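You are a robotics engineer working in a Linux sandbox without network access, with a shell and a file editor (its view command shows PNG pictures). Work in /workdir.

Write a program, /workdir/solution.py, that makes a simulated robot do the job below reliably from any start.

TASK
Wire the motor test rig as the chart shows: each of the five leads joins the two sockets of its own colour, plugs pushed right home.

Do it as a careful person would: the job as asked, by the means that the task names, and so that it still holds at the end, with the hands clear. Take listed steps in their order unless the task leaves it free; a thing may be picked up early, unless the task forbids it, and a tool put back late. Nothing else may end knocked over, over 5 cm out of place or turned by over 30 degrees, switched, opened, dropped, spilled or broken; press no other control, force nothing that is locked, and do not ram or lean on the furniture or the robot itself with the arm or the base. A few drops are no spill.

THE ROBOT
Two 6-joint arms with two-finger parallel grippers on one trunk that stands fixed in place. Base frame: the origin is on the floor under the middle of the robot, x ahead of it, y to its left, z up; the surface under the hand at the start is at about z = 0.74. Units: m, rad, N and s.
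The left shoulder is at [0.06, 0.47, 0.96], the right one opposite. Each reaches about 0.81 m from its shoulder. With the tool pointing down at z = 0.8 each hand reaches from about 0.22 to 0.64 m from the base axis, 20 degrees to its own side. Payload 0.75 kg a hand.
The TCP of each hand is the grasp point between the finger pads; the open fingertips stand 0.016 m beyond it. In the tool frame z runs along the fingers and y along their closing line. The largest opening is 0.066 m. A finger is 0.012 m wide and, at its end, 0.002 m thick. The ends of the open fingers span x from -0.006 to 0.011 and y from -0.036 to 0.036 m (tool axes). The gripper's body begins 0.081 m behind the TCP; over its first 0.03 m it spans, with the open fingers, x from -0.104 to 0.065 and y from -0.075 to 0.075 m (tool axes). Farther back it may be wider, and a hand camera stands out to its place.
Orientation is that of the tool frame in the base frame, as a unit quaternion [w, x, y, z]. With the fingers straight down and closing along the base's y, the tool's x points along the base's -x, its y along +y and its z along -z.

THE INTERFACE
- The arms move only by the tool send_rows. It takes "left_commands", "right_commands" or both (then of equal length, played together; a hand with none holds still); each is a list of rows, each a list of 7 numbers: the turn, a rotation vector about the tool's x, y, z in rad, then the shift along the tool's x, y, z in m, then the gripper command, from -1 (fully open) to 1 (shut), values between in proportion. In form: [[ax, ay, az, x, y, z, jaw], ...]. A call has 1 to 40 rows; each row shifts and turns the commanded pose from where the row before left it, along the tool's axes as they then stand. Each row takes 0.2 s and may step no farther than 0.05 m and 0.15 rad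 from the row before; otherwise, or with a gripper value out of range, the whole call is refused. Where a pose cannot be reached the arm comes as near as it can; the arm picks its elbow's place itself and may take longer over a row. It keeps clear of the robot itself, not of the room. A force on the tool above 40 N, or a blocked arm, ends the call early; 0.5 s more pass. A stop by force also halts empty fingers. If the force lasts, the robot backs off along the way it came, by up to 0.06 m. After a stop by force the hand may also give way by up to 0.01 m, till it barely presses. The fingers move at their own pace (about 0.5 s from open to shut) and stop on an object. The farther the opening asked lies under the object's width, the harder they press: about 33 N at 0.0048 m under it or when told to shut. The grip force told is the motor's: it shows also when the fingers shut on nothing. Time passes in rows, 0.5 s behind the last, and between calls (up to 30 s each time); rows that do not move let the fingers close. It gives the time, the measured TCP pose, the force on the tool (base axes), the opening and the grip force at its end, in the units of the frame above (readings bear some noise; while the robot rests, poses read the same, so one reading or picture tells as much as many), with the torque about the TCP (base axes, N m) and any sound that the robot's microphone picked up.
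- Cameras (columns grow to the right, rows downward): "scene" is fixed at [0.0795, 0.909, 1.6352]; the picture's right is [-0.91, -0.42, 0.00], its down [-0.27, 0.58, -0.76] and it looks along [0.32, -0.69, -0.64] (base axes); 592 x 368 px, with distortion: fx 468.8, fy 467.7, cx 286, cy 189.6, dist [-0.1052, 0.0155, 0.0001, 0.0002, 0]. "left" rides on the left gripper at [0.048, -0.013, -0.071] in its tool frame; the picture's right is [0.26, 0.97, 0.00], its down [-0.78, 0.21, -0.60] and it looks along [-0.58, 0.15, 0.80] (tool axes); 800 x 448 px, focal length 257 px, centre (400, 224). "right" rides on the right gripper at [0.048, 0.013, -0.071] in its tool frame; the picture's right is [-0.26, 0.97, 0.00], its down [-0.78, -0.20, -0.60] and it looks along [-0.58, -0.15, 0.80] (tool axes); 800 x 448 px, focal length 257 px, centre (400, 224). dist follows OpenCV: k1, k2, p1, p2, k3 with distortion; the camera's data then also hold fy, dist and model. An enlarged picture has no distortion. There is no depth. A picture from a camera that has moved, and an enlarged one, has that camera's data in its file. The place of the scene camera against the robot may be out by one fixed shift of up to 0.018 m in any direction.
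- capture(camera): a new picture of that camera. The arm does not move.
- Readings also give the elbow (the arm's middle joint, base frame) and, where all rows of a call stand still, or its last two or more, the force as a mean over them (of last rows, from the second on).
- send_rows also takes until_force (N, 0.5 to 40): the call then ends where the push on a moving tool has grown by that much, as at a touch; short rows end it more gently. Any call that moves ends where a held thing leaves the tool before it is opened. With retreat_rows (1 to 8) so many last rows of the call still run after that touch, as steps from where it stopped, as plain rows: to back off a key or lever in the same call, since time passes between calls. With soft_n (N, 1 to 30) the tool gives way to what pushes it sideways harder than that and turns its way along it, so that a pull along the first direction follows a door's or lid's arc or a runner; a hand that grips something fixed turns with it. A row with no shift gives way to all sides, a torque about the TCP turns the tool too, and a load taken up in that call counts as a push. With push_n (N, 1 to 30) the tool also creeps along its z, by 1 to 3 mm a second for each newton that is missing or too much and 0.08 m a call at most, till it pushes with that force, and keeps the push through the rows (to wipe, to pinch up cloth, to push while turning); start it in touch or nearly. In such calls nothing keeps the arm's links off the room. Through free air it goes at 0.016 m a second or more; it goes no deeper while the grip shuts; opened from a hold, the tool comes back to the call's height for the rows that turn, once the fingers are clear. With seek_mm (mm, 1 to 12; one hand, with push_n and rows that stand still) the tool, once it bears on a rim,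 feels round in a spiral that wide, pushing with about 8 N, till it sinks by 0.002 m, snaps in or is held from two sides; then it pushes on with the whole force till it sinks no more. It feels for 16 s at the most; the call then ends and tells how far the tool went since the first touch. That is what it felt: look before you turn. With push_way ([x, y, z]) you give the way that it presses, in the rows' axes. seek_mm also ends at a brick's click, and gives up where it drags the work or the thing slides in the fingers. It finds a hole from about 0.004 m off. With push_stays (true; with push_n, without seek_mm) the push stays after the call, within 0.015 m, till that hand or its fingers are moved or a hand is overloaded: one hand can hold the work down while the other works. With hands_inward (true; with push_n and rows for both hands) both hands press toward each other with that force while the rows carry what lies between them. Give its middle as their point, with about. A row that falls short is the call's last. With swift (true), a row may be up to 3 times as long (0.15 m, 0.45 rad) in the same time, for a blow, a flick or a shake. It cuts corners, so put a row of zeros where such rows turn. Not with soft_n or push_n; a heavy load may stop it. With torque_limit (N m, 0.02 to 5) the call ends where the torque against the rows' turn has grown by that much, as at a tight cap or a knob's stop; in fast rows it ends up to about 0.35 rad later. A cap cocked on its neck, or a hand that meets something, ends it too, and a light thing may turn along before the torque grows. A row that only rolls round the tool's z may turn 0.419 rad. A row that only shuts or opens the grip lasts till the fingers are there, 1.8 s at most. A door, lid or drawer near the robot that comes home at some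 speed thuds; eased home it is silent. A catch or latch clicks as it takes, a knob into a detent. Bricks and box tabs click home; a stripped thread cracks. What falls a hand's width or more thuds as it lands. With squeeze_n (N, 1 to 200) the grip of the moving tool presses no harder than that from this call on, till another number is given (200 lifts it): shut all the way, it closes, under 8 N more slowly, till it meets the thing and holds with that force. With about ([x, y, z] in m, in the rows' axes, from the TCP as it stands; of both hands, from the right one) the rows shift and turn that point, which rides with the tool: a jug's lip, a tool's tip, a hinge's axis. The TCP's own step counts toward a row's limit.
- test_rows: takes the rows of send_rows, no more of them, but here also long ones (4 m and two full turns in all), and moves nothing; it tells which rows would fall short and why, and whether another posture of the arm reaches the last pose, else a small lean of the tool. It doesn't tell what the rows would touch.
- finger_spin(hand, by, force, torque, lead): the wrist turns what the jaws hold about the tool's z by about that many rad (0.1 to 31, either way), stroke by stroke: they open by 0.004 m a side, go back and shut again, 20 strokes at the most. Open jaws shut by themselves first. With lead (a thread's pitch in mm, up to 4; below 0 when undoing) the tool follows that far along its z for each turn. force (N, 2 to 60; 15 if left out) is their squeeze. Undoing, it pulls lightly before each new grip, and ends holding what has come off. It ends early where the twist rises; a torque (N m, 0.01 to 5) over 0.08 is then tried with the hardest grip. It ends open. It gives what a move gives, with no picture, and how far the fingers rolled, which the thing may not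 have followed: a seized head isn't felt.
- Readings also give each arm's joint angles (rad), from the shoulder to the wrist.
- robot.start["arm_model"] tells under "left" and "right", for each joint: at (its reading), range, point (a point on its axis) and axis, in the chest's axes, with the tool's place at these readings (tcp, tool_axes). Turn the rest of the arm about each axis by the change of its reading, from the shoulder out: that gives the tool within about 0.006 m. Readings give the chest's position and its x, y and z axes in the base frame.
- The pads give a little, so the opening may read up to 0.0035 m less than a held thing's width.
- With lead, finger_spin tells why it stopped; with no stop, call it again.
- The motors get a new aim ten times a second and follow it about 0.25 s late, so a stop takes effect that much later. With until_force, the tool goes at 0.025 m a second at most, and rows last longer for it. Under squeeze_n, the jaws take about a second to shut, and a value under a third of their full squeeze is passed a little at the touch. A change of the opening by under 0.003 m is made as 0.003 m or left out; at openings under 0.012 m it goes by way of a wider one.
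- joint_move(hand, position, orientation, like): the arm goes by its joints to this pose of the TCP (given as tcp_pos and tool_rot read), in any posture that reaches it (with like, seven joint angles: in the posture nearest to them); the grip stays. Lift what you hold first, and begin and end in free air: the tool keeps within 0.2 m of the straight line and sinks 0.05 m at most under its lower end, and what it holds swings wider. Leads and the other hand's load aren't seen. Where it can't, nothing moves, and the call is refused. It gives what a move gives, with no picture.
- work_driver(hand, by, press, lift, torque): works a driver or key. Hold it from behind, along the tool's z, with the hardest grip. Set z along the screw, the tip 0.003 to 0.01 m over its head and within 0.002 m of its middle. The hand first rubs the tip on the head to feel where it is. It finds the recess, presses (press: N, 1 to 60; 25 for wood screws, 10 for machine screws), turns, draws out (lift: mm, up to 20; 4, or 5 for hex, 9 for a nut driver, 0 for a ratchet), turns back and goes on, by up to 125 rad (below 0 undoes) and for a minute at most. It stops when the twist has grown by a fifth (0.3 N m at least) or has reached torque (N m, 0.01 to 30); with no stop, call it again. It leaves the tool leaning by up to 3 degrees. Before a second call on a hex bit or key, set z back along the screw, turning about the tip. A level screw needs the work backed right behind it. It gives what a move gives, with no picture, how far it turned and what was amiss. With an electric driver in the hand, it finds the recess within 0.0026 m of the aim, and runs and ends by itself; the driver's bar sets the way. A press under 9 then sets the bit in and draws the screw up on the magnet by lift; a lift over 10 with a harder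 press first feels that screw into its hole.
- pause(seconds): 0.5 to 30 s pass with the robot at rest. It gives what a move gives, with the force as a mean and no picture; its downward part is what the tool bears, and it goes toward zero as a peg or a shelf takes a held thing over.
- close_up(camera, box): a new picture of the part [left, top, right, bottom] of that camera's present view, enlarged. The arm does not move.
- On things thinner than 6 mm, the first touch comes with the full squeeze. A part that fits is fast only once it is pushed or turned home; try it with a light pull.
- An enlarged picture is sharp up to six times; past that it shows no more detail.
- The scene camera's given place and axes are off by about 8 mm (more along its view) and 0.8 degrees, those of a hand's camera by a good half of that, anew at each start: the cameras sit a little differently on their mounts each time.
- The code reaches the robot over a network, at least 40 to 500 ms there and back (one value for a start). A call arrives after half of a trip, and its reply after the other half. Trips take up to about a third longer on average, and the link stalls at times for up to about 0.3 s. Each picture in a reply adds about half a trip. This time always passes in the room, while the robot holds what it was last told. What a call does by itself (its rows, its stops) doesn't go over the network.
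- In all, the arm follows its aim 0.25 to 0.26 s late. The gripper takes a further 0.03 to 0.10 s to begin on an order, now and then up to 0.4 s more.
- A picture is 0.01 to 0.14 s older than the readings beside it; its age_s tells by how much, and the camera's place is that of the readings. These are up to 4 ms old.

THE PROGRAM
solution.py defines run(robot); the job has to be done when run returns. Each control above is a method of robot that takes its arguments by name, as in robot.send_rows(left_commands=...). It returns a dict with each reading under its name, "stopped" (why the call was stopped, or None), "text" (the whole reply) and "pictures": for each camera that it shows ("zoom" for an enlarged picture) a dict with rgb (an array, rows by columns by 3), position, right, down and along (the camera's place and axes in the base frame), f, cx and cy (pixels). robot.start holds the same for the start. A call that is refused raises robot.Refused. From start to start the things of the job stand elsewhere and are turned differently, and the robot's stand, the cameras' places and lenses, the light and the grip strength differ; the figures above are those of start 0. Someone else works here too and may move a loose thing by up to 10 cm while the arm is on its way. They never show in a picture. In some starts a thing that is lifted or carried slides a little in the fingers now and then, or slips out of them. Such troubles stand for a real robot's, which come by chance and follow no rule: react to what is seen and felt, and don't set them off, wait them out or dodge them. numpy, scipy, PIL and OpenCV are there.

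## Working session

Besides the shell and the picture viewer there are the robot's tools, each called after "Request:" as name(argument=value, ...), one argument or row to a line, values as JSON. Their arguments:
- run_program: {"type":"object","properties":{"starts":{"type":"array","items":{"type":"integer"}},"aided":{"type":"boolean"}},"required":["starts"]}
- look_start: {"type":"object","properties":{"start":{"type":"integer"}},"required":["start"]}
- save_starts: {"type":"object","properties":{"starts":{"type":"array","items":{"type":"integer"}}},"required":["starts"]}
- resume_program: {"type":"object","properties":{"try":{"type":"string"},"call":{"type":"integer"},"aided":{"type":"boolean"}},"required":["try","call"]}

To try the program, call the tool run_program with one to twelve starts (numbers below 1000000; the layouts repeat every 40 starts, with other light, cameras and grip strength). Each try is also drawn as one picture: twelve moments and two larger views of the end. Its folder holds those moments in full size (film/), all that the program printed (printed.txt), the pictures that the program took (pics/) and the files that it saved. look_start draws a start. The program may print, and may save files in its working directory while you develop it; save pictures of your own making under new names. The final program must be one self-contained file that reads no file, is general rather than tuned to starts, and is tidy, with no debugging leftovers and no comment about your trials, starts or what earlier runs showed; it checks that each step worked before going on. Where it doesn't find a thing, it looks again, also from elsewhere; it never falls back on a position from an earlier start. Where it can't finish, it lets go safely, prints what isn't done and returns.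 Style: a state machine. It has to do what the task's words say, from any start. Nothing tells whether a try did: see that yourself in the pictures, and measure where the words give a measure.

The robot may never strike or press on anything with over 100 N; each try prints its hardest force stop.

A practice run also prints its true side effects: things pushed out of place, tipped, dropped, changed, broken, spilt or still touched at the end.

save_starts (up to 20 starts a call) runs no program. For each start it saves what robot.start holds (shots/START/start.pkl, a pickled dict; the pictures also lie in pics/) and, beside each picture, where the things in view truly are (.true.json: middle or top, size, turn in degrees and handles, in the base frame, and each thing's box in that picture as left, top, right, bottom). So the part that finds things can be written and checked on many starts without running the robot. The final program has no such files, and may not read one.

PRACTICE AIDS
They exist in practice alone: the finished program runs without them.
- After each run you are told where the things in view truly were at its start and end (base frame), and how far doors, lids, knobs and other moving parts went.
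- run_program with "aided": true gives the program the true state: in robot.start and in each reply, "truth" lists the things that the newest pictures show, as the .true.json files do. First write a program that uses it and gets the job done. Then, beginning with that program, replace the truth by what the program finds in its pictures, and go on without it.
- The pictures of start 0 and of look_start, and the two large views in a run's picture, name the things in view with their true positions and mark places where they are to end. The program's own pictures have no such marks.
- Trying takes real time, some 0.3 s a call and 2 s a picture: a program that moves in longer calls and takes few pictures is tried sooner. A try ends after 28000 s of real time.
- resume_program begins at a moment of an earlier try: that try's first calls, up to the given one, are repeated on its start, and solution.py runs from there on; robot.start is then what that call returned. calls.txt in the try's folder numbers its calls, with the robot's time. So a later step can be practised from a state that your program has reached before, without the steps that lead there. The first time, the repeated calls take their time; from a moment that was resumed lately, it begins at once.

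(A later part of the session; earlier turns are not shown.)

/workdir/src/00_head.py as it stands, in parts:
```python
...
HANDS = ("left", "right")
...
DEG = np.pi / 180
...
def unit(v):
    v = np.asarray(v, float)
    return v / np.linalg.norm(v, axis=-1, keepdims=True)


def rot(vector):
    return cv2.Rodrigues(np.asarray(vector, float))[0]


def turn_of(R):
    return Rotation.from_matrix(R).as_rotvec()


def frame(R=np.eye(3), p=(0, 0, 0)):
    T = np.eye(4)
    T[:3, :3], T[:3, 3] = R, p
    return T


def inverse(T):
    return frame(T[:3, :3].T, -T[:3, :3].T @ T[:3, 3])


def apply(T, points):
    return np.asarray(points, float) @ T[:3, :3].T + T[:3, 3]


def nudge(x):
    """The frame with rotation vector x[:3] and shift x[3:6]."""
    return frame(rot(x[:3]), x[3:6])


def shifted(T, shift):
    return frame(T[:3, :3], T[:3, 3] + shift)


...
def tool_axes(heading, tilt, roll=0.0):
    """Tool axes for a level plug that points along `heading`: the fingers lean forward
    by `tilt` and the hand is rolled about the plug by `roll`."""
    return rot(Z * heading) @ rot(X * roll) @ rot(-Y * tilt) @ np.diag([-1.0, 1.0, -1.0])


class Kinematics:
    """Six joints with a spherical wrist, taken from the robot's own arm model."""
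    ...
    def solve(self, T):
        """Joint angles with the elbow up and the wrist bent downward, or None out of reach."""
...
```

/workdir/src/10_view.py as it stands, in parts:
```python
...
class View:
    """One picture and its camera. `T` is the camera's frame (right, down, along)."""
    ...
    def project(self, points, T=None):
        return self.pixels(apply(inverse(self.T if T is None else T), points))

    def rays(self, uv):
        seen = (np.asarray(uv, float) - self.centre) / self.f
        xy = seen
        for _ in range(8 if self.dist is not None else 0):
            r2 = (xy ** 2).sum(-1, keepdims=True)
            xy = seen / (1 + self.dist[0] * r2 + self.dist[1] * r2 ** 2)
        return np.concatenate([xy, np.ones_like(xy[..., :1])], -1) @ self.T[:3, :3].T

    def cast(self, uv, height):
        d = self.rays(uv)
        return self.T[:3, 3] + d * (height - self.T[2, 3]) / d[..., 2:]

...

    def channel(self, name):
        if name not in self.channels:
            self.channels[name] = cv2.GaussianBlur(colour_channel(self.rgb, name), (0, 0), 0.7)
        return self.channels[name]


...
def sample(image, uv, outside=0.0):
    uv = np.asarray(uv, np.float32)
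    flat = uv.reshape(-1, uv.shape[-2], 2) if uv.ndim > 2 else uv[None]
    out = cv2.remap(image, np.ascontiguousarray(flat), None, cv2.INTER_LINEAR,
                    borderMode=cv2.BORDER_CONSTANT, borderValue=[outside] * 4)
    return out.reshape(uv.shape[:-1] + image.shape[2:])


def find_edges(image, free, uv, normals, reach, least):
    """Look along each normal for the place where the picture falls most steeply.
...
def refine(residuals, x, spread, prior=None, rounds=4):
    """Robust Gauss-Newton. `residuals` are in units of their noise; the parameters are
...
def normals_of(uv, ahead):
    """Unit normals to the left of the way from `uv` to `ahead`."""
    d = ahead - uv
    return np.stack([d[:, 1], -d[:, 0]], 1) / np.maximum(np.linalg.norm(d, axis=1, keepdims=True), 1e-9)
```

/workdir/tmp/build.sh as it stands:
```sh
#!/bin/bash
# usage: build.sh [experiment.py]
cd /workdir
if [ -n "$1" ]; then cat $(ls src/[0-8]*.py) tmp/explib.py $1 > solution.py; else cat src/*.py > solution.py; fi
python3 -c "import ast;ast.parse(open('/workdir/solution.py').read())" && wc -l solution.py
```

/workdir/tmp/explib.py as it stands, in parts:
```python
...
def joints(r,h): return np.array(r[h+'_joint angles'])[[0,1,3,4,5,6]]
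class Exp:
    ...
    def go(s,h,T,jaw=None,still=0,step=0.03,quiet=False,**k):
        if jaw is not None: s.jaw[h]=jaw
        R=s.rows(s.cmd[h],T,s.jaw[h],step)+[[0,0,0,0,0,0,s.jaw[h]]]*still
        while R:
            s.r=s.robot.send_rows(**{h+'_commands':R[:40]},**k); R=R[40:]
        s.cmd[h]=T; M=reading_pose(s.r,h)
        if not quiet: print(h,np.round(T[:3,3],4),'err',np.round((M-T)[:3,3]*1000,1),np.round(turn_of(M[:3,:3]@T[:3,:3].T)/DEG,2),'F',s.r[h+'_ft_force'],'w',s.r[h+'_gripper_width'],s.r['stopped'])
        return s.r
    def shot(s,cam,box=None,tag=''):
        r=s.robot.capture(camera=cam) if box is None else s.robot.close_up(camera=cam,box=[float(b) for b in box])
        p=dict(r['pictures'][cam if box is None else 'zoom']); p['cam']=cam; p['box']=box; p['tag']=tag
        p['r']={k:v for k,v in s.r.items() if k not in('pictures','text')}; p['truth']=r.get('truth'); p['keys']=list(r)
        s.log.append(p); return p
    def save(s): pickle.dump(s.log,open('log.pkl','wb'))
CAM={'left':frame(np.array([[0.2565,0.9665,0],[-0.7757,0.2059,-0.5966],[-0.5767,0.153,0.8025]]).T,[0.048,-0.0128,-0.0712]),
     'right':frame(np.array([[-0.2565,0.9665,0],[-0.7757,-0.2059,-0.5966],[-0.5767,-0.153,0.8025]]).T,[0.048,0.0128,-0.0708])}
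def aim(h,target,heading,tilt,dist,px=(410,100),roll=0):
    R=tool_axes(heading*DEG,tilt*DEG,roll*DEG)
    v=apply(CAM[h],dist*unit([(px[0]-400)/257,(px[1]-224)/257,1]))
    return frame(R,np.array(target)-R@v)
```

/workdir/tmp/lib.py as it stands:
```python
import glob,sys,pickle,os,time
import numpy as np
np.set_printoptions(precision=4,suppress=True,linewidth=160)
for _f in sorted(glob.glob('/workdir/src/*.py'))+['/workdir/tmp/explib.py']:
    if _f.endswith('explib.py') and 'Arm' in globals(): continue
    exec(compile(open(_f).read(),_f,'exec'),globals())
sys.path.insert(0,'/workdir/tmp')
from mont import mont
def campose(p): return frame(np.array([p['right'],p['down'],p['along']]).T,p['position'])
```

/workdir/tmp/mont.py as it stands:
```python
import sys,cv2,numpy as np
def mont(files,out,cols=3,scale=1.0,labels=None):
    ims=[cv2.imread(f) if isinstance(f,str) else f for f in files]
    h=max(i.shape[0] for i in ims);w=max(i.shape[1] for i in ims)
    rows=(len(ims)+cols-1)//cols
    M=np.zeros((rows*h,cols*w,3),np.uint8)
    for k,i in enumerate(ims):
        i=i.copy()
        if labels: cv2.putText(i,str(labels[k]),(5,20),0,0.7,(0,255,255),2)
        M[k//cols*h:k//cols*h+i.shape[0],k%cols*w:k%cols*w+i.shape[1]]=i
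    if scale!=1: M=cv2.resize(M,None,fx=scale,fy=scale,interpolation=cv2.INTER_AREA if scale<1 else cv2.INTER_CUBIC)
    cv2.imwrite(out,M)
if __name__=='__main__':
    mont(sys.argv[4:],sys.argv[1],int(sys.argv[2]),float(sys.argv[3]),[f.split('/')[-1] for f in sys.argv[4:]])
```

```bash
cd /workdir; python3 - <<'E'
s=open('src/10_view.py').read()
s=s.replace('''    def channel(self, name):
''','''    def hide(self, solids, margin):
        """Mark what lies behind these convex solids, widened by `margin` metres, as not seen."""
        for solid in solids:
            local = apply(inverse(self.T), solid)
            ahead, behind = local[local[:, 2] > 0.004], local[local[:, 2] <= 0.004]
            if not len(ahead):
                continue
            cuts = [a + (b - a) * (a[2] - 0.004) / (a[2] - b[2]) for a in ahead for b in behind]
            wide = (np.vstack([ahead] + cuts)[:, None] + margin * np.array([X, -X, Y, -Y])).reshape(-1, 3)
            hull = cv2.convexHull(np.clip(self.pixels(wide), -2e4, 2e4).round().astype(np.int32))
            cv2.fillConvexPoly(self.free, hull, 0.0)

    def channel(self, name):
''')
open('src/10_view.py','w').write(s)
E
cat > src/15_fingers.py <<'E'


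# ---------------------------------------------------------------- the hand

# The finger on the tool's +y side, from its inner face, as two convex solids.
FINGER = [np.array([[0.009, 0, 0.015], [-0.001, 0, 0.015], [0.009, 0.002, 0.015], [-0.001, 0.002, 0.015],
                    [0.022, 0.027, -0.045], [0.022, 0.003, -0.045], [-0.008, 0, -0.015],
                    [-0.027, 0.005, -0.066], [-0.027, 0.027, -0.066]]),
          np.array([[x, y, z] for y in (0.003, 0.027) for x, z in
                    ((0.022, -0.043), (0.029, -0.049), (0.031, -0.056), (0.022, -0.072), (-0.02, -0.072))])]
FINGER_EDGES = [((0.0148, 0.0135, -0.0128), (0.0092, 0.0023, 0.0142)),
                ((0.0083, -0.0002, 0.0147), (0.0001, -0.0002, 0.0147)),
                ((-0.001, -0.0001, 0.0138), (-0.0147, 0.0036, -0.0252))]
PAD = np.array([0.004, 0.0, 0.015])
WIDEST = 0.066


def box(x, y, z):
    return np.array(list(itertools.product(x, y, z)), float)


PALM = [box((-0.045, 0.065), (-0.075, 0.075), (-0.081, -0.135)), box((-0.104, -0.04), (-0.025, 0.025), (-0.081, -0.15)),
        box((0.035, 0.068), (-0.028, 0.028), (-0.06, -0.09)), box((-0.04, 0.04), (-0.04, 0.04), (-0.135, -0.24))]


def finger_solids(width):
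    return [(solid + Y * width / 2) * [1, side, 1] for solid in FINGER for side in (1, -1)]


def find_mount(view, mount, width):
    """Where the camera really sits on the hand, from the outline of the open fingers.
    Gives the camera's frame in the tool's, and the share of the outline that was found."""
    t = np.linspace(0, 1, 20)[:, None]
    points = np.vstack([np.add(a, np.subtract(b, a) * t) for a, b in FINGER_EDGES]) + Y * width / 2
    ways = np.repeat([1e-3 * np.subtract(b, a) for a, b in FINGER_EDGES], len(t), axis=0)
    mirror = np.array([1, -1, 1])
    points, ways = np.vstack([points, points * mirror]), np.vstack([ways, -ways * mirror])

    def outline(T):
        uv = view.project(points, T)
        return uv, -normals_of(uv, view.project(points + ways, T))

    light = cv2.GaussianBlur(np.minimum(view.rgb.max(2), 0.5), (0, 0), 1.5)
    shifts = box(*[np.arange(-0.015, 0.0151, 0.001)] * 3)
    uv, normal = view.pixels(apply(inverse(mount), points[None, ::2] - shifts[:, None])), outline(mount)[1][::2]
    contrast = sample(light, uv + 3 * normal, 0.2) - sample(light, uv - 3 * normal, 0.2)
    x = np.r_[0, 0, 0, shifts[np.sqrt(np.clip(contrast, 0, 1)).mean(1).argmax()]]
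    for reach in (5, 3, 2):
        uv, normal = outline(nudge(x) @ mount)
        offsets, found, _ = find_edges(view.channel("black"), view.free, uv, normal, reach, 0.04)
        target = uv + normal * offsets[:, None]
        x, _ = refine(lambda x: ((view.project(points, nudge(x) @ mount) - target) * normal).sum(1)[found] * 6 / reach,
                      x, [0.005] * 3 + [0.02] * 3)
    return nudge(x) @ mount, np.mean(found & (abs(offsets) < 0.7))
E
cat > src/20_rig.py <<'E'


# ---------------------------------------------------------------- the rig

# The rig's frame has its origin in the middle socket, x into the panels, y to the left and z up.
SOCKETS = [("red", "+", 0.2101), ("black", "-", 0.1681), ("black", "-", 0.084), ("red", "+", 0.042),
           ("blue", "A", 0.0), ("yellow", "B", -0.042), ("green", "C", -0.084),
           ("yellow", "B", -0.173), ("green", "C", -0.2151), ("blue", "A", -0.2572)]
COLOURS = ("black", "red", "yellow", "green", "blue")
SOCKET_POINTS = np.array([[0, y, 0] for _, _, y in SOCKETS])
SOCKET_RADIUS = 0.0098
SOCKET_HEIGHT = 0.036
PANELS = [(0.1364, 0.2412), (-0.1141, 0.1141), (-0.2881, -0.1416)]
PANEL_TOP, PANEL_FOOT = 0.029, -0.0281
RIG_SOLIDS = [box((-0.003, 0.10), (-0.312, 0.265), (-0.036, -0.027)), box((0, 0.095), (-0.29, 0.243), (-0.03, 0.03)),
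              box((0.02, 0.075), (-0.06, 0.06), (0.03, 0.05)), box((0.02, 0.075), (-0.26, -0.18), (0.03, 0.07))]
# Outlines of the labels over the sockets, as (y, z) in mm.
LABELS = {
    "-": [(4.05, 24.2), (4.05, 20.9), (-3.5, 20.9), (-3.5, 24.2)],
    "+": [(1.25, 24.3), (1.25, 20.9), (4.45, 20.9), (4.45, 19.1), (1.25, 19.1), (1.25, 15.8), (-0.7, 15.8),
          (-0.7, 19.1), (-3.95, 19.1), (-3.95, 20.9), (-0.7, 20.9), (-0.7, 24.3)],
    "A": [(1.55, 24.1), (4.85, 14.8), (3.1, 14.8), (2.3, 17.15), (-1.4, 17.15), (-2.3, 14.8), (-4.05, 14.8),
          (-0.75, 24.1)],
    "B": [(4.2, 24.15), (4.2, 14.75), (-1.2, 14.75), (-3.2, 15.5), (-4.1, 17.3), (-3.5, 19.0), (-2.2, 19.75),
          (-3.5, 21.2), (-3.3, 23.0), (-1.0, 24.15)],
    "C": [(1.3, 24.3), (3.5, 23.1), (4.65, 20.5), (4.4, 17.4), (2.7, 15.2), (0.2, 14.55), (-2.5, 15.1), (-4.1, 17.2),
          (-2.7, 17.75), (-1.2, 16.2), (1.3, 16.3), (2.7, 18.1), (2.7, 20.8), (1.2, 22.8), (-1.1, 22.8),
          (-2.65, 21.5), (-4.0, 21.9), (-3.1, 23.5), (-1.3, 24.25)],
}


def rig_edges():
    """Points on the printed edges and the borders of the panels, with normals from white to dark."""
    points, normals = [], []

    def line(a, b, step):
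        a, b = np.r_[0, a], np.r_[0, b]
        n = max(1, round(np.linalg.norm(b - a) / step))
        points.extend(a + (b - a) * (k + 0.5) / n for k in range(n))
        normals.extend([np.cross(unit(b - a), X)] * n)

    for _, label, y in SOCKETS:
        for a in np.linspace(0, 2 * np.pi, 32, endpoint=False):
            outward = np.array([0, np.cos(a), np.sin(a)])
            points.append(Y * y + SOCKET_RADIUS * outward)
            normals.append(-outward)
        corners = np.array(LABELS[label]) / 1000 + (y, 0)
        for a, b in zip(corners, np.roll(corners, -1, axis=0)):
            line(a, b, 0.002)
    for right, left in PANELS:
        corners = np.array([(right, PANEL_FOOT), (left, PANEL_FOOT), (left, PANEL_TOP), (right, PANEL_TOP)])
        for a, b in zip(corners, np.roll(corners, -1, axis=0)):
            line(a, b, 0.004)
    return np.array(points), np.array(normals)


RIG_POINTS, RIG_NORMALS = rig_edges()


def rig_outline(view, rig, T=None):
    uv = view.project(apply(rig, RIG_POINTS), T)
    normal = normals_of(uv, view.project(apply(rig, RIG_POINTS + 1e-4 * np.cross(X, RIG_NORMALS)), T))
    outward = view.project(apply(rig, RIG_POINTS + 1e-4 * RIG_NORMALS), T) - uv
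    return uv, normal * np.sign((normal * outward).sum(1))[:, None]


def socket_spots(view):
    """Small round spots of the leads' colours: (colour, pixel)."""
    hue, saturation, value = cv2.split(cv2.cvtColor(cv2.GaussianBlur(view.rgb, (0, 0), 0.8), cv2.COLOR_RGB2HSV))
    spots = []
    for colour, middle, span in (("red", 0, 25), ("yellow", 55, 20), ("green", 135, 35), ("blue", 220, 25)):
        mask = (abs((hue - middle + 180) % 360 - 180) < span) & (saturation > 0.38) & (value > 0.15) & (view.free > 0)
        for contour in cv2.findContours(mask.astype(np.uint8), cv2.RETR_EXTERNAL, cv2.CHAIN_APPROX_NONE)[0]:
            if 10 <= len(contour) <= 250:
                middle_px, (short, long), _ = cv2.fitEllipse(contour)
                if short > 0.3 * long and abs(cv2.contourArea(contour) / (np.pi * short * long / 4) - 1) < 0.15:
                    spots.append((colour, middle_px))
    return spots


def search_rig(view, height):
    """Find the row of sockets anywhere in a picture. Gives the rig's frame and the camera's, or None."""
    spots = socket_spots(view)
    if len(spots) < 5:
        return None
    pixels = np.array([uv for _, uv in spots])
    places = view.cast(pixels, height)
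    alike = np.array([[colour == socket[0] for colour, _ in spots] for socket in SOCKETS])
    best = (4.5, None)

    def frames(x):
        return frame(rot(Z * x[8]), [x[6], x[7], height]), view.T @ nudge(x)

    def sockets(x):
        rig, T = frames(x)
        return view.project(apply(rig, SOCKET_POINTS), T)

    for (a, i), (b, j) in itertools.combinations(zip(*np.nonzero(alike)), 2):
        apart = (places[i] - places[j]) / max(SOCKET_POINTS[a, 1] - SOCKET_POINTS[b, 1], 1e-6)
        if not 2 <= b - a <= 5 or abs(apart[1] - 1) > 0.25 or abs(apart[0]) > 0.35:
            continue
        prior = np.r_[np.zeros(6), (places[i] - SOCKET_POINTS[a])[:2], 0]
        x, these, those = prior, [a, b], [i, j]
        for tolerance in (0.35, 0.2, 0.08):
            x, _ = refine(lambda x: (sockets(x)[these] - pixels[those]).ravel() / (6 * tolerance), x,
                          [0.05] * 3 + [0.008] * 3 + [0.2, 0.2, 0.03], prior, rounds=3)
            uv = sockets(x)
            pitch = np.linalg.norm(np.gradient(uv, SOCKET_POINTS[:, 1], axis=0), axis=1) * 0.042
            miss = np.where(alike, np.linalg.norm(uv[:, None] - pixels, axis=2) / pitch[:, None], 9)
            these = np.nonzero(miss.min(1) < tolerance)[0]
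            those = miss.argmin(1)[these]
            if len(these) < 3:
                break
        merit = len(these) - np.linalg.norm(x[:3]) * 5
        if len(these) >= 5 and merit > best[0]:
            best = (merit, frames(x))
    return best[1]


def slide_to_rig(view, rig, reach):
    """Turn the camera so that the rig's outline lies best on the picture, within `reach` metres."""
    white = view.channel("white")
    uv, _ = rig_outline(view, rig)
    seen = sample(view.free, uv) > 0.5
    if seen.sum() < 40:
        return
    middle = apply(rig, RIG_POINTS[seen].mean(0))
    scale = view.scale(middle)
    step = max(1.0, 0.0008 * scale)
    light = cv2.GaussianBlur(cv2.dilate(white, np.ones((2 * int(0.012 * scale) + 1,) * 2)), (0, 0), 0.004 * scale)
    image = cv2.GaussianBlur(white / (light + 0.05), (0, 0), step)
    span = np.arange(-np.ceil(reach * scale / step), np.ceil(reach * scale / step) + 1) * step
    shifts = np.stack(np.meshgrid(span, span), -1).reshape(-1, 1, 2)
    axis, best = unit(middle - view.T[:3, 3]), (-1, None)
    for roll in np.arange(-round(reach / 0.008), round(reach / 0.008) + 1) * 1.5 * DEG:
        T = frame(rot(axis * roll) @ view.T[:3, :3], view.T[:3, 3])
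        uv, normal = (a[seen][::2] for a in rig_outline(view, rig, T))
        fall = sample(image, shifts + uv - 1.5 * step * normal, np.nan) - sample(image, shifts + uv + 1.5 * step * normal, np.nan)
        merit = np.nan_to_num(np.clip(fall, -0.3, 0.3)).mean(1)
        if merit.max() > best[0]:
            best = (merit.max(), T, shifts[merit.argmax(), 0])
    _, view.T, shift = best
    pixel = view.project(middle)
    turn = np.cross(unit(view.rays(pixel + shift)), unit(view.rays(pixel)))
    view.T = frame(rot(turn) @ view.T[:3, :3], view.T[:3, 3])


def fit_rig(view, rig, reach=0.008, spread=(0.03, 0.006)):
    """Correct a picture's camera by the rig in it. Gives the covariance of the camera's frame,
    or None, with the camera left as it was, where the rig isn't seen well."""
    guess, world = view.T, apply(rig, RIG_POINTS)
    if apply(inverse(rig), guess[:3, 3])[0] > -0.02:
        return None
    if reach:
        slide_to_rig(view, rig, reach)
    start = inverse(guess) @ view.T
    x = np.r_[turn_of(start[:3, :3]), start[:3, 3]]
    depth = apply(inverse(guess), world)[:, 2]
    for near in (0.003, 0.002, 0.0012, 0.0007, 0.0005):
        uv, normal = rig_outline(view, rig)
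        seen = (sample(view.free, uv) > 0.5) & (depth > 0.02)
        if seen.sum() < 40:
            break
        pixels = max(2.0, near * view.f[0] / np.median(depth[seen]))
        offsets, found, visible = find_edges(view.channel("white"), view.free, uv, normal, pixels, 0.035)
        found &= seen
        target, noise = (uv + normal * offsets[:, None])[found], max(0.4, pixels / 5)
        if found.sum() < 30:
            break
        x, covariance = refine(
            lambda x: ((view.project(world[found], guess @ nudge(x)) - target) * normal[found]).sum(1) / noise,
            x, np.repeat(spread, 3), rounds=3)
        view.T = guess @ nudge(x)
    else:
        good = (found & (abs(offsets) < 0.35 * pixels)).sum()
        view.rig_share = good / max((visible & seen).sum(), 1)
        if good >= 60 and view.rig_share > 0.45:
            return 4 * covariance
    view.T = guess
    return None
E
cat > tmp/t1.py <<'E'
exec(open('tmp/lib.py').read())
out=[]
for s in range(30):
    st=pickle.load(open(f'shots/{s}/start.pkl','rb'))
    for h in HANDS:
        t=time.time();v=View(st['pictures'][h]); w=st[h+'_gripper_width']; m,sh=find_mount(v,CAM[h],w); t1=time.time()-t
        tool=v.read@inverse(CAM[h]); v.T=tool@m; v.hide([apply(tool,q) for q in finger_solids(w)],0.0007)
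        r=search_rig(v,0.776); t2=time.time()-t-t1; c=None
        if r: rig,v.T=r; c=fit_rig(v,rig,0)
        print(s,h,np.round((m-CAM[h])[:3,3]*1000,1),round(sh,2),None if r is None else np.round(rig[:3,3],3),None if c is None else round(v.rig_share,2),round(t1,1),round(t2,1))
        if s in(1,2,7,10,11,12):
            im=(v.rgb*255)[...,::-1].astype(np.uint8).copy(); im[...,1][v.free==0]//=2
            if r:
                for u in rig_outline(v,rig)[0][::2]: cv2.circle(im,tuple(int(round(a)) for a in u),0,(255,0,255),-1)
            out.append(im)
mont(out,'tmp/a.png',3,0.75)
E
time python3 tmp/t1.py | awk 'NR%3==0'
```

```text
1 left [ 0.6  2.2 -0. ] 0.98 None None 0.2 0.0
2 right [ 1.7 -0.7 -1.4] 0.9 None None 0.2 0.0
4 left [ 1.9 -1.1 -1.7] 0.86 None None 0.2 0.0
5 right [ 0.5 -0.3 -1. ] 0.99 None None 0.2 0.0
7 left [-6.4  0.6  6.1] 0.92 None None 0.2 0.0
8 right [-3.2 -0.1 -4.5] 0.98 [ 0.554 -0.033  0.776] 0.85 0.2 0.1
10 left [ 8.5  3.  -6.6] 0.95 None None 0.2 0.0
11 right [ 1.  -2.8  5.4] 0.97 [ 0.507 -0.038  0.776] 0.67 0.2 0.1
13 left [ 6.1 -0.3 -5.1] 0.95 None None 0.1 0.0
14 right [ 4.6 -1.5 -4.6] 0.97 [0.556 0.009 0.776] 0.82 0.2 0.1
16 left [-1.   1.2 -6.1] 0.97 None None 0.1 0.0
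17 right [6.3 1.5 0.8] 0.93 None None 0.1 0.0
19 left [1.3 0.2 2.2] 0.94 None None 0.1 0.0
20 right [-0.9 -4.8  1. ] 0.97 [0.519 0.112 0.776] 0.81 0.1 0.1
22 left [ 4.2 -2.9 -7.5] 0.89 None None 0.1 0.0
23 right [-3.8  0.5  1.8] 0.98 None None 0.1 0.0
25 left [-0.4  0.3  3.8] 0.98 None None 0.1 0.0
26 right [-3.3  0.5  5.2] 0.74 None None 0.2 0.0
28 left [-3.6  0.8  2.8] 0.96 None None 0.1 0.0
29 right [-3.4 -1.3 -1.2] 0.95 None None 0.1 0.0
real	0m12.617s
user	0m11.166s
sys	0m1.571s
```

View /workdir/tmp/a.png

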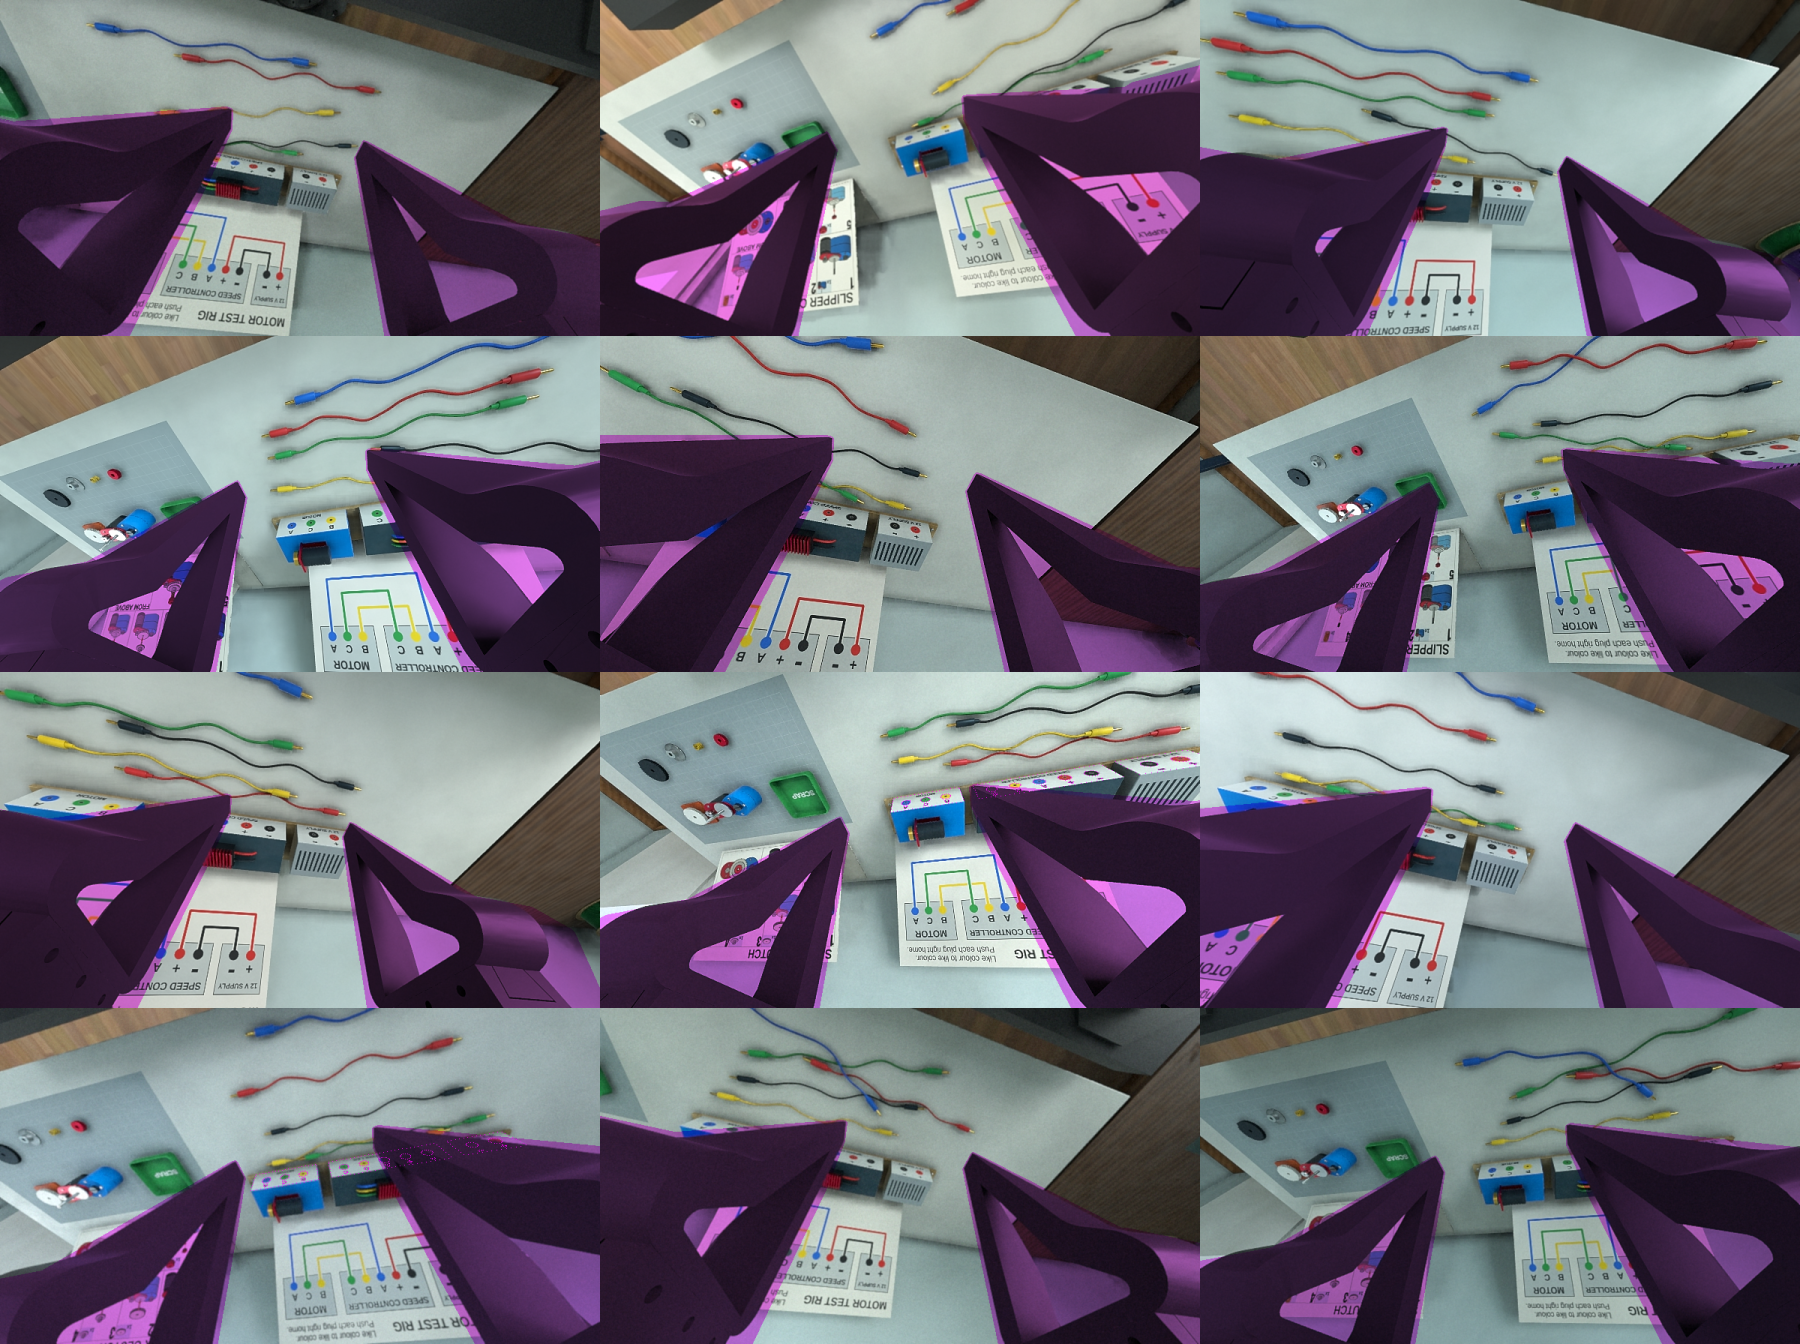

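```bash
cd /workdir; cat > tmp/e2.py <<'E'
def run(robot):
    e=Exp(robot); rng=np.random.default_rng(1)
    park={h:frame(tool_axes(0,0),[0.28,0.42*s,1.0]) for h,s in(('left',1),('right',-1))}
    e.go('right',park['right'],quiet=True); rig=None
    for h,s in(('left',1),('right',-1)):
        e.go(h,aim(h,(0.5,0,0.776),-20*s,35,0.36,px=(410,95)),still=3,quiet=True); v=View(e.shot(h))
        m,sh=find_mount(v,CAM[h],0.066); tool=v.read@inverse(CAM[h]); v.T=tool@m; v.hide([apply(tool,q) for q in finger_solids(.066)],0.0007)
        r=search_rig(v,0.776); print(sh,r and r[0][:3,3])
        if rig is None: rig=r[0]
        n=0
        while n<26:
            p=rig[:3,3]+[-rng.uniform(0.07,0.25),s*rng.uniform(-0.1,0.3),rng.uniform(0.03,0.12)]
            T=frame(tool_axes(rng.uniform(-100,100)*DEG,rng.uniform(15,45)*DEG,rng.uniform(-10,10)*DEG),p); q=e.kin[h].solve(T)
            if q is None or q[2]<0.6 or q[4]<0.4 or q[4]>2.0 or abs(q[5])>2.8 or abs(p[1]*s)>0.4 or p[1]*s<-0.1: continue
            v.T=T@m; v.free[:]=1; v.hide([apply(T,k) for k in finger_solids(.066)],0.002)
            if (sample(v.free,v.project(apply(rig,SOCKET_POINTS)))>0).sum()<4: continue
            q0=e.kin[h].solve(e.cmd[h])
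            if abs(q0-q).max()>1.8: continue
            n+=1; e.go(h,T,still=3,quiet=True); e.shot(h)
            if n%4==0:
                for d in(-.006*Z,.012*Z,.006*Y):
                    T=shifted(T,d); e.go(h,T,still=3,quiet=True); e.shot(h,tag='small')
        e.go(h,shifted(e.cmd[h],0.08*Z),quiet=True); e.go(h,park[h],quiet=True)
    e.log[0]['start']={k:v for k,v in robot.start.items() if k!='pictures'}
    e.save()
E
tmp/build.sh tmp/e2.py
```

```text
603 solution.py
```

Request:
run_program(
  starts=[1,4,7],
)

```text
start 1: the program ran to its end; ended at 263 s after 185 calls; force stops 0; side effects: none; picture: runs/006_start1/film.png
truly, at the start (base frame, m): blue lead middle [0.282, -0.1, 0.742]; blue plug middle [0.269, 0.068, 0.745], turned 5.0 degrees; blue plug middle [0.294, -0.269, 0.745], turned 4.0 degrees; red lead middle [0.298, 0.036, 0.742]; red plug middle [0.287, 0.205, 0.745], turned 178.0 degrees; red plug middle [0.308, -0.133, 0.745], turned 6.0 degrees; green lead middle [0.47, -0.08, 0.742]; green plug middle [0.459, 0.089, 0.745], turned -178.0 degrees; green plug middle [0.483, -0.248, 0.745], turned 4.0 degrees; black lead middle [0.447, 0.04, 0.743]; black plug middle [0.412, 0.206, 0.745], turned -173.0 degrees; black plug middle [0.487, -0.124, 0.746], turned -77.0 degrees; yellow lead middle [0.385, -0.023, 0.742]; yellow plug middle [0.348, 0.141, 0.745], turned -169.0 degrees; yellow plug middle [0.424, -0.188, 0.745], turned 14.0 degrees
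truly, at the end (base frame, m): blue lead middle [0.282, -0.1, 0.742]; blue plug middle [0.269, 0.068, 0.745], turned 5.0 degrees; blue plug middle [0.294, -0.269, 0.745], turned 4.0 degrees; red lead middle [0.298, 0.036, 0.742]; red plug middle [0.287, 0.205, 0.745], turned 178.0 degrees; red plug middle [0.308, -0.133, 0.745], turned 6.0 degrees; green lead middle [0.47, -0.08, 0.742]; green plug middle [0.459, 0.089, 0.745], turned -178.0 degrees; green plug middle [0.483, -0.248, 0.745], turned 4.0 degrees; black lead middle [0.447, 0.04, 0.743]; black plug middle [0.412, 0.206, 0.745], turned -173.0 degrees; black plug middle [0.487, -0.124, 0.746], turned -77.0 degrees; yellow lead middle [0.385, -0.023, 0.742]; yellow plug middle [0.348, 0.141, 0.745], turned -169.0 degrees; yellow plug middle [0.424, -0.188, 0.745], turned 14.0 degrees; clutch nut middle [0.31, -0.62, 0.746], turned -90.0 degrees
0.8666666666666667 [ 0.50501298 -0.04448432  0.776     ]
0.975 [ 0.50474278 -0.03411988  0.776     ]

start 4: the program ran to its end; ended at 215 s after 185 calls; force stops 0; side effects: none; picture: runs/006_start4/film.png
truly, at the start (base frame, m): blue lead middle [0.226, 0.111, 0.745]; blue plug middle [0.247, 0.277, 0.746], turned 179.0 degrees; blue plug middle [0.222, -0.057, 0.746], turned 5.0 degrees; red lead middle [0.236, -0.014, 0.743]; red plug middle [0.264, 0.143, 0.746], turned -109.0 degrees; red plug middle [0.253, -0.18, 0.745], turned -172.0 degrees; green lead middle [0.32, 0.129, 0.742]; green plug middle [0.328, 0.298, 0.745], turned 178.0 degrees; green plug middle [0.314, -0.04, 0.745], turned -1.0 degrees; black lead middle [0.388, 0.1, 0.742]; black plug middle [0.368, 0.268, 0.745], turned -177.0 degrees; black plug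 middle [0.409, -0.068, 0.745], turned 9.0 degrees; yellow lead middle [0.386, -0.029, 0.744]; yellow plug middle [0.416, 0.137, 0.746], turned -125.0 degrees; yellow plug middle [0.369, -0.197, 0.745], turned -2.0 degrees; wiring chart middle [0.645, 0.04, 0.873], turned -90.0 degrees
truly, at the end (base frame, m): blue lead middle [0.226, 0.111, 0.745]; blue plug middle [0.247, 0.277, 0.746], turned 179.0 degrees; blue plug middle [0.222, -0.057, 0.746], turned 5.0 degrees; red lead middle [0.236, -0.014, 0.743]; red plug middle [0.264, 0.143, 0.746], turned -109.0 degrees; red plug middle [0.253, -0.18, 0.745], turned -172.0 degrees; green lead middle [0.32, 0.129, 0.742]; green plug middle [0.328, 0.298, 0.745], turned 178.0 degrees; green plug middle [0.314, -0.04, 0.745], turned -1.0 degrees; black lead middle [0.388, 0.1, 0.742]; black plug middle [0.368, 0.268, 0.745], turned -177.0 degrees; black plug middle [0.409, -0.068, 0.745], turned 9.0 degrees; yellow lead middle [0.386, -0.029, 0.744]; yellow plug middle [0.416, 0.137, 0.746], turned -125.0 degrees; yellow plug middle [0.369, -0.197, 0.745], turned -2.0 degrees; clutch nut middle [0.26, -0.52, 0.746], turned -90.0 degrees
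0.9833333333333333 [0.44764808 0.0674135  0.776     ]
1.0 [0.44774263 0.06463668 0.776     ]

start 7: the program ran to its end; ended at 223 s after 185 calls; force stops 0; side effects: none; picture: runs/006_start7/film.png
truly, at the start (base frame, m): blue lead middle [0.324, -0.194, 0.742]; blue plug middle [0.292, -0.028, 0.745], turned -1.0 degrees; blue plug middle [0.356, -0.359, 0.745], turned -6.0 degrees; red lead middle [0.343, -0.118, 0.743]; red plug middle [0.378, 0.047, 0.745], turned 172.0 degrees; red plug middle [0.308, -0.283, 0.745], turned -21.0 degrees; green lead middle [0.468, -0.172, 0.743]; green plug middle [0.523, -0.012, 0.746], turned -96.0 degrees; green plug middle [0.414, -0.332, 0.745], turned -10.0 degrees; black lead middle [0.435, -0.081, 0.742]; black plug middle [0.445, 0.087, 0.745], turned 175.0 degrees; black plug middle [0.414, -0.249, 0.745], turned -9.0 degrees; yellow lead middle [0.503, -0.088, 0.742]; yellow plug middle [0.52, 0.08, 0.745], turned 172.0 degrees; yellow plug middle [0.488, -0.256, 0.745], turned 55.0 degrees; wiring chart middle [0.744, -0.118, 0.873], turned -89.0 degrees
truly, at the end (base frame, m): blue lead middle [0.324, -0.194, 0.742]; blue plug middle [0.292, -0.028, 0.745], turned -1.0 degrees; blue plug middle [0.356, -0.359, 0.745], turned -6.0 degrees; red lead middle [0.343, -0.118, 0.743]; red plug middle [0.378, 0.047, 0.745], turned 172.0 degrees; red plug middle [0.308, -0.283, 0.745], turned -21.0 degrees; green lead middle [0.468, -0.172, 0.743]; green plug middle [0.523, -0.012, 0.746], turned -96.0 degrees; green plug middle [0.414, -0.332, 0.745], turned -10.0 degrees; black lead middle [0.435, -0.081, 0.742]; black plug middle [0.445, 0.087, 0.745], turned 175.0 degrees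; black plug middle [0.414, -0.249, 0.745], turned -9.0 degrees; yellow lead middle [0.503, -0.088, 0.742]; yellow plug middle [0.52, 0.08, 0.745], turned 172.0 degrees; yellow plug middle [0.488, -0.256, 0.745], turned 55.0 degrees; clutch nut middle [0.36, -0.67, 0.746], turned -90.0 degrees
0.8833333333333333 [ 0.55063458 -0.09701904  0.776     ]
0.9666666666666667 [ 0.54060333 -0.07844462  0.776     ]
```

```bash
cd /workdir; cat > tmp/a1.py <<'E'
exec(open('tmp/lib.py').read())
D={}
for s in(1,4,7):
    L=pickle.load(open(f'runs/006_start{s}/log.pkl','rb')); st=L[0]['start']; rig=None; M={}; nf=0; t=time.time()
    for p in L:
        h=p['cam']; v=View(p); kin=Kinematics(st['arm_model'][h],np.array(st['chest position'])); first=h not in M
        if first: M[h]=find_mount(v,CAM[h],0.066)[0]
        tool=v.read@inverse(CAM[h]); v.T=tool@M[h]; v.hide([apply(tool,q) for q in finger_solids(.066)],0.0007)
        if first:
            r,T=search_rig(v,0.776)
            if rig is None: rig=r
            v.T=rig@inverse(r)@T; c=fit_rig(v,rig,0,(0.1,0.05))
        else: c=fit_rig(v,rig,0.025,(0.1,0.05))
        if c is None: nf+=1; continue
        D.setdefault((s,h),[]).append(dict(q=kin.solve(tool),qr=joints(p['r'],h),tool=tool,true=v.T@inverse(M[h]),cam=v.T,M=M[h],cov=c,share=v.rig_share,tag=p['tag'],F=p['r'][h+'_ft_force'],Tq=p['r'][h+'_ft_torque'],st=st))
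    print(s,len(L),nf,time.time()-t)
pickle.dump(D,open('tmp/arm.pkl','wb'))
for d in D[1,'left'][:22]:
    kin=Kinematics(d['st']['arm_model']['left'],np.array(d['st']['chest position'])); qt=kin.solve(d['true'])
    print(d['tag'][:1],np.round(d['q'],2),np.round((qt-d['q'])/DEG,1),np.round((d['true']-d['tool'])[:3,3]*1000,1),round(d['share'],2),np.round(np.sqrt(np.diag(d['cov']))[[0,3,4,5]]*1000,1))
E
python3 tmp/a1.py
```

```text
1 90 0 11.307029008865356
4 90 0 12.157061338424683
7 90 17 10.150933742523193
 [ 1.15  0.26  1.55 -0.53  0.97  1.03] [-0.9  0.2 -0.2  2.5 -0.6 -1.4] [ 1.3 -0.5 -2.7] 0.92 [2.6 0.4 0.8 0.5]
 [ 1.09  0.71  1.21 -0.41  0.81  0.5 ] [-1.2  1.  -2.   3.3  0.2 -2.3] [ 7.1 -1.9 -1.6] 0.97 [2.1 0.3 0.5 0.2]
 [ 1.15  0.18  2.15 -0.5   0.6   0.73] [-1.5  0.3  0.2  2.2 -1.2 -1.2] [ 3.4  2.7 -4. ] 0.9 [5.6 1.1 2.1 0.8]
 [ 1.26  0.82  0.96 -0.55  1.32  1.39] [-0.7  1.  -1.1  2.1 -0.5 -1.4] [ 1.7 -2.4 -7.2] 0.85 [5.8 0.7 1.6 0.5]
 [ 1.31  0.86  1.05 -0.63  0.97  1.34] [-1.   1.4 -2.3  2.9  0.3 -2.1] [ 5.2 -2.1 -6. ] 0.94 [5.7 0.5 1.6 0.3]
s [ 1.31  0.87  1.05 -0.64  0.96  1.35] [-1.1  1.5 -2.6  3.3  0.5 -2.5] [ 5.8 -2.2 -5.3] 0.97 [6.3 0.5 1.8 0.3]
s [ 1.31  0.87  1.05 -0.63  0.98  1.34] [-1.1  1.5 -2.5  3.1  0.4 -2.3] [ 5.1 -2.3 -5.8] 0.96 [6.9 0.5 1.9 0.3]
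s [ 1.31  0.86  1.09 -0.64  0.96  1.34] [-1.1  1.3 -2.2  3.1  0.3 -2.3] [ 5.4 -1.8 -5.5] 0.96 [7.3 0.5 2.1 0.3]
 [ 1.04  0.93  0.9  -0.22  0.94  0.49] [-1.2  1.9 -3.8  3.3  1.2 -2.2] [ 7.5 -4.2 -0.8] 0.96 [2.3 0.3 0.4 0.1]
 [ 1.13  0.53  1.76 -0.47  0.63  1.47] [-1.2  0.7 -0.9  2.4 -0.2 -1.2] [ 5.6  0.2 -3.3] 0.98 [7.7 1.4 2.  0.6]
 [ 1.05  0.26  2.07 -0.65  0.5   0.88] [-1.7  0.4 -0.1  2.5 -1.2 -1.8] [ 6.4  3.9 -3.3] 0.94 [5.7 0.9 1.7 0.4]
 [ 1.17  0.62  1.75 -1.17  0.73  2.09] [-1.6  0.2  0.4  1.2 -1.3 -0.8] [ 7.   8.5 -6.2] 0.67 [11.   1.1  2.5  0.4]
s [ 1.17  0.64  1.75 -1.18  0.72  2.1 ] [-1.2  0.4  2.1 -3.6 -1.6  3.8] [ 5.3 10.5 -9.9] 0.7 [13.   1.   2.9  0.3]
s [ 1.17  0.63  1.75 -1.16  0.73  2.08] [-1.5  0.5 -0.7  2.7 -0.5 -1.9] [ 7.1  6.5 -5.7] 0.79 [10.9  1.   2.4  0.3]
s [ 1.17  0.62  1.76 -1.17  0.72  2.08] [-1.5  0.6 -1.   3.2 -0.3 -2.4] [ 7.6  6.1 -5.6] 0.77 [10.1  0.8  2.3  0.3]
 [ 1.43  0.91  0.86 -0.66  1.59  1.84] [-1.1  1.5 -2.7  2.9  0.7 -2.6] [ 2.  -2.1 -6.7] 0.94 [4.6 0.8 1.8 0.4]
 [ 1.12  0.82  1.13 -0.66  0.79  1.1 ] [-1.2  1.3 -2.4  3.2  0.2 -2.3] [ 8.2 -0.8 -3.9] 0.96 [2.4 0.2 0.5 0.2]
 [ 1.06  0.9   1.01 -0.42  1.12  1.57] [-1.   1.2 -2.   2.6 -0.1 -1.9] [ 5.3 -2.7 -3.9] 0.77 [3.3 0.5 0.6 0.2]
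 [0.85 0.41 1.91 0.03 0.51 0.45] [-1.4  0.5 -0.5  3.1 -1.  -2.1] [ 8.2 -0.1 -0.6] 0.99 [5.8 1.1 1.3 0.4]
s [0.85 0.41 1.91 0.03 0.51 0.45] [-1.3  0.5 -0.4  2.8 -1.2 -1.7] [ 7.9  0.  -0.9] 0.99 [5.8 1.1 1.3 0.4]
s [0.85 0.4  1.91 0.03 0.53 0.45] [-1.3  0.5 -0.4  2.8 -1.1 -1.6] [ 7.5 -0.5 -0.7] 0.98 [5.8 1.1 1.4 0.4]
s [0.84 0.39 1.92 0.03 0.53 0.44] [-1.2  0.4 -0.3  2.5 -1.2 -1.3] [ 7.3 -0.3 -0.7] 0.99 [5.7 1.1 1.3 0.4]
```

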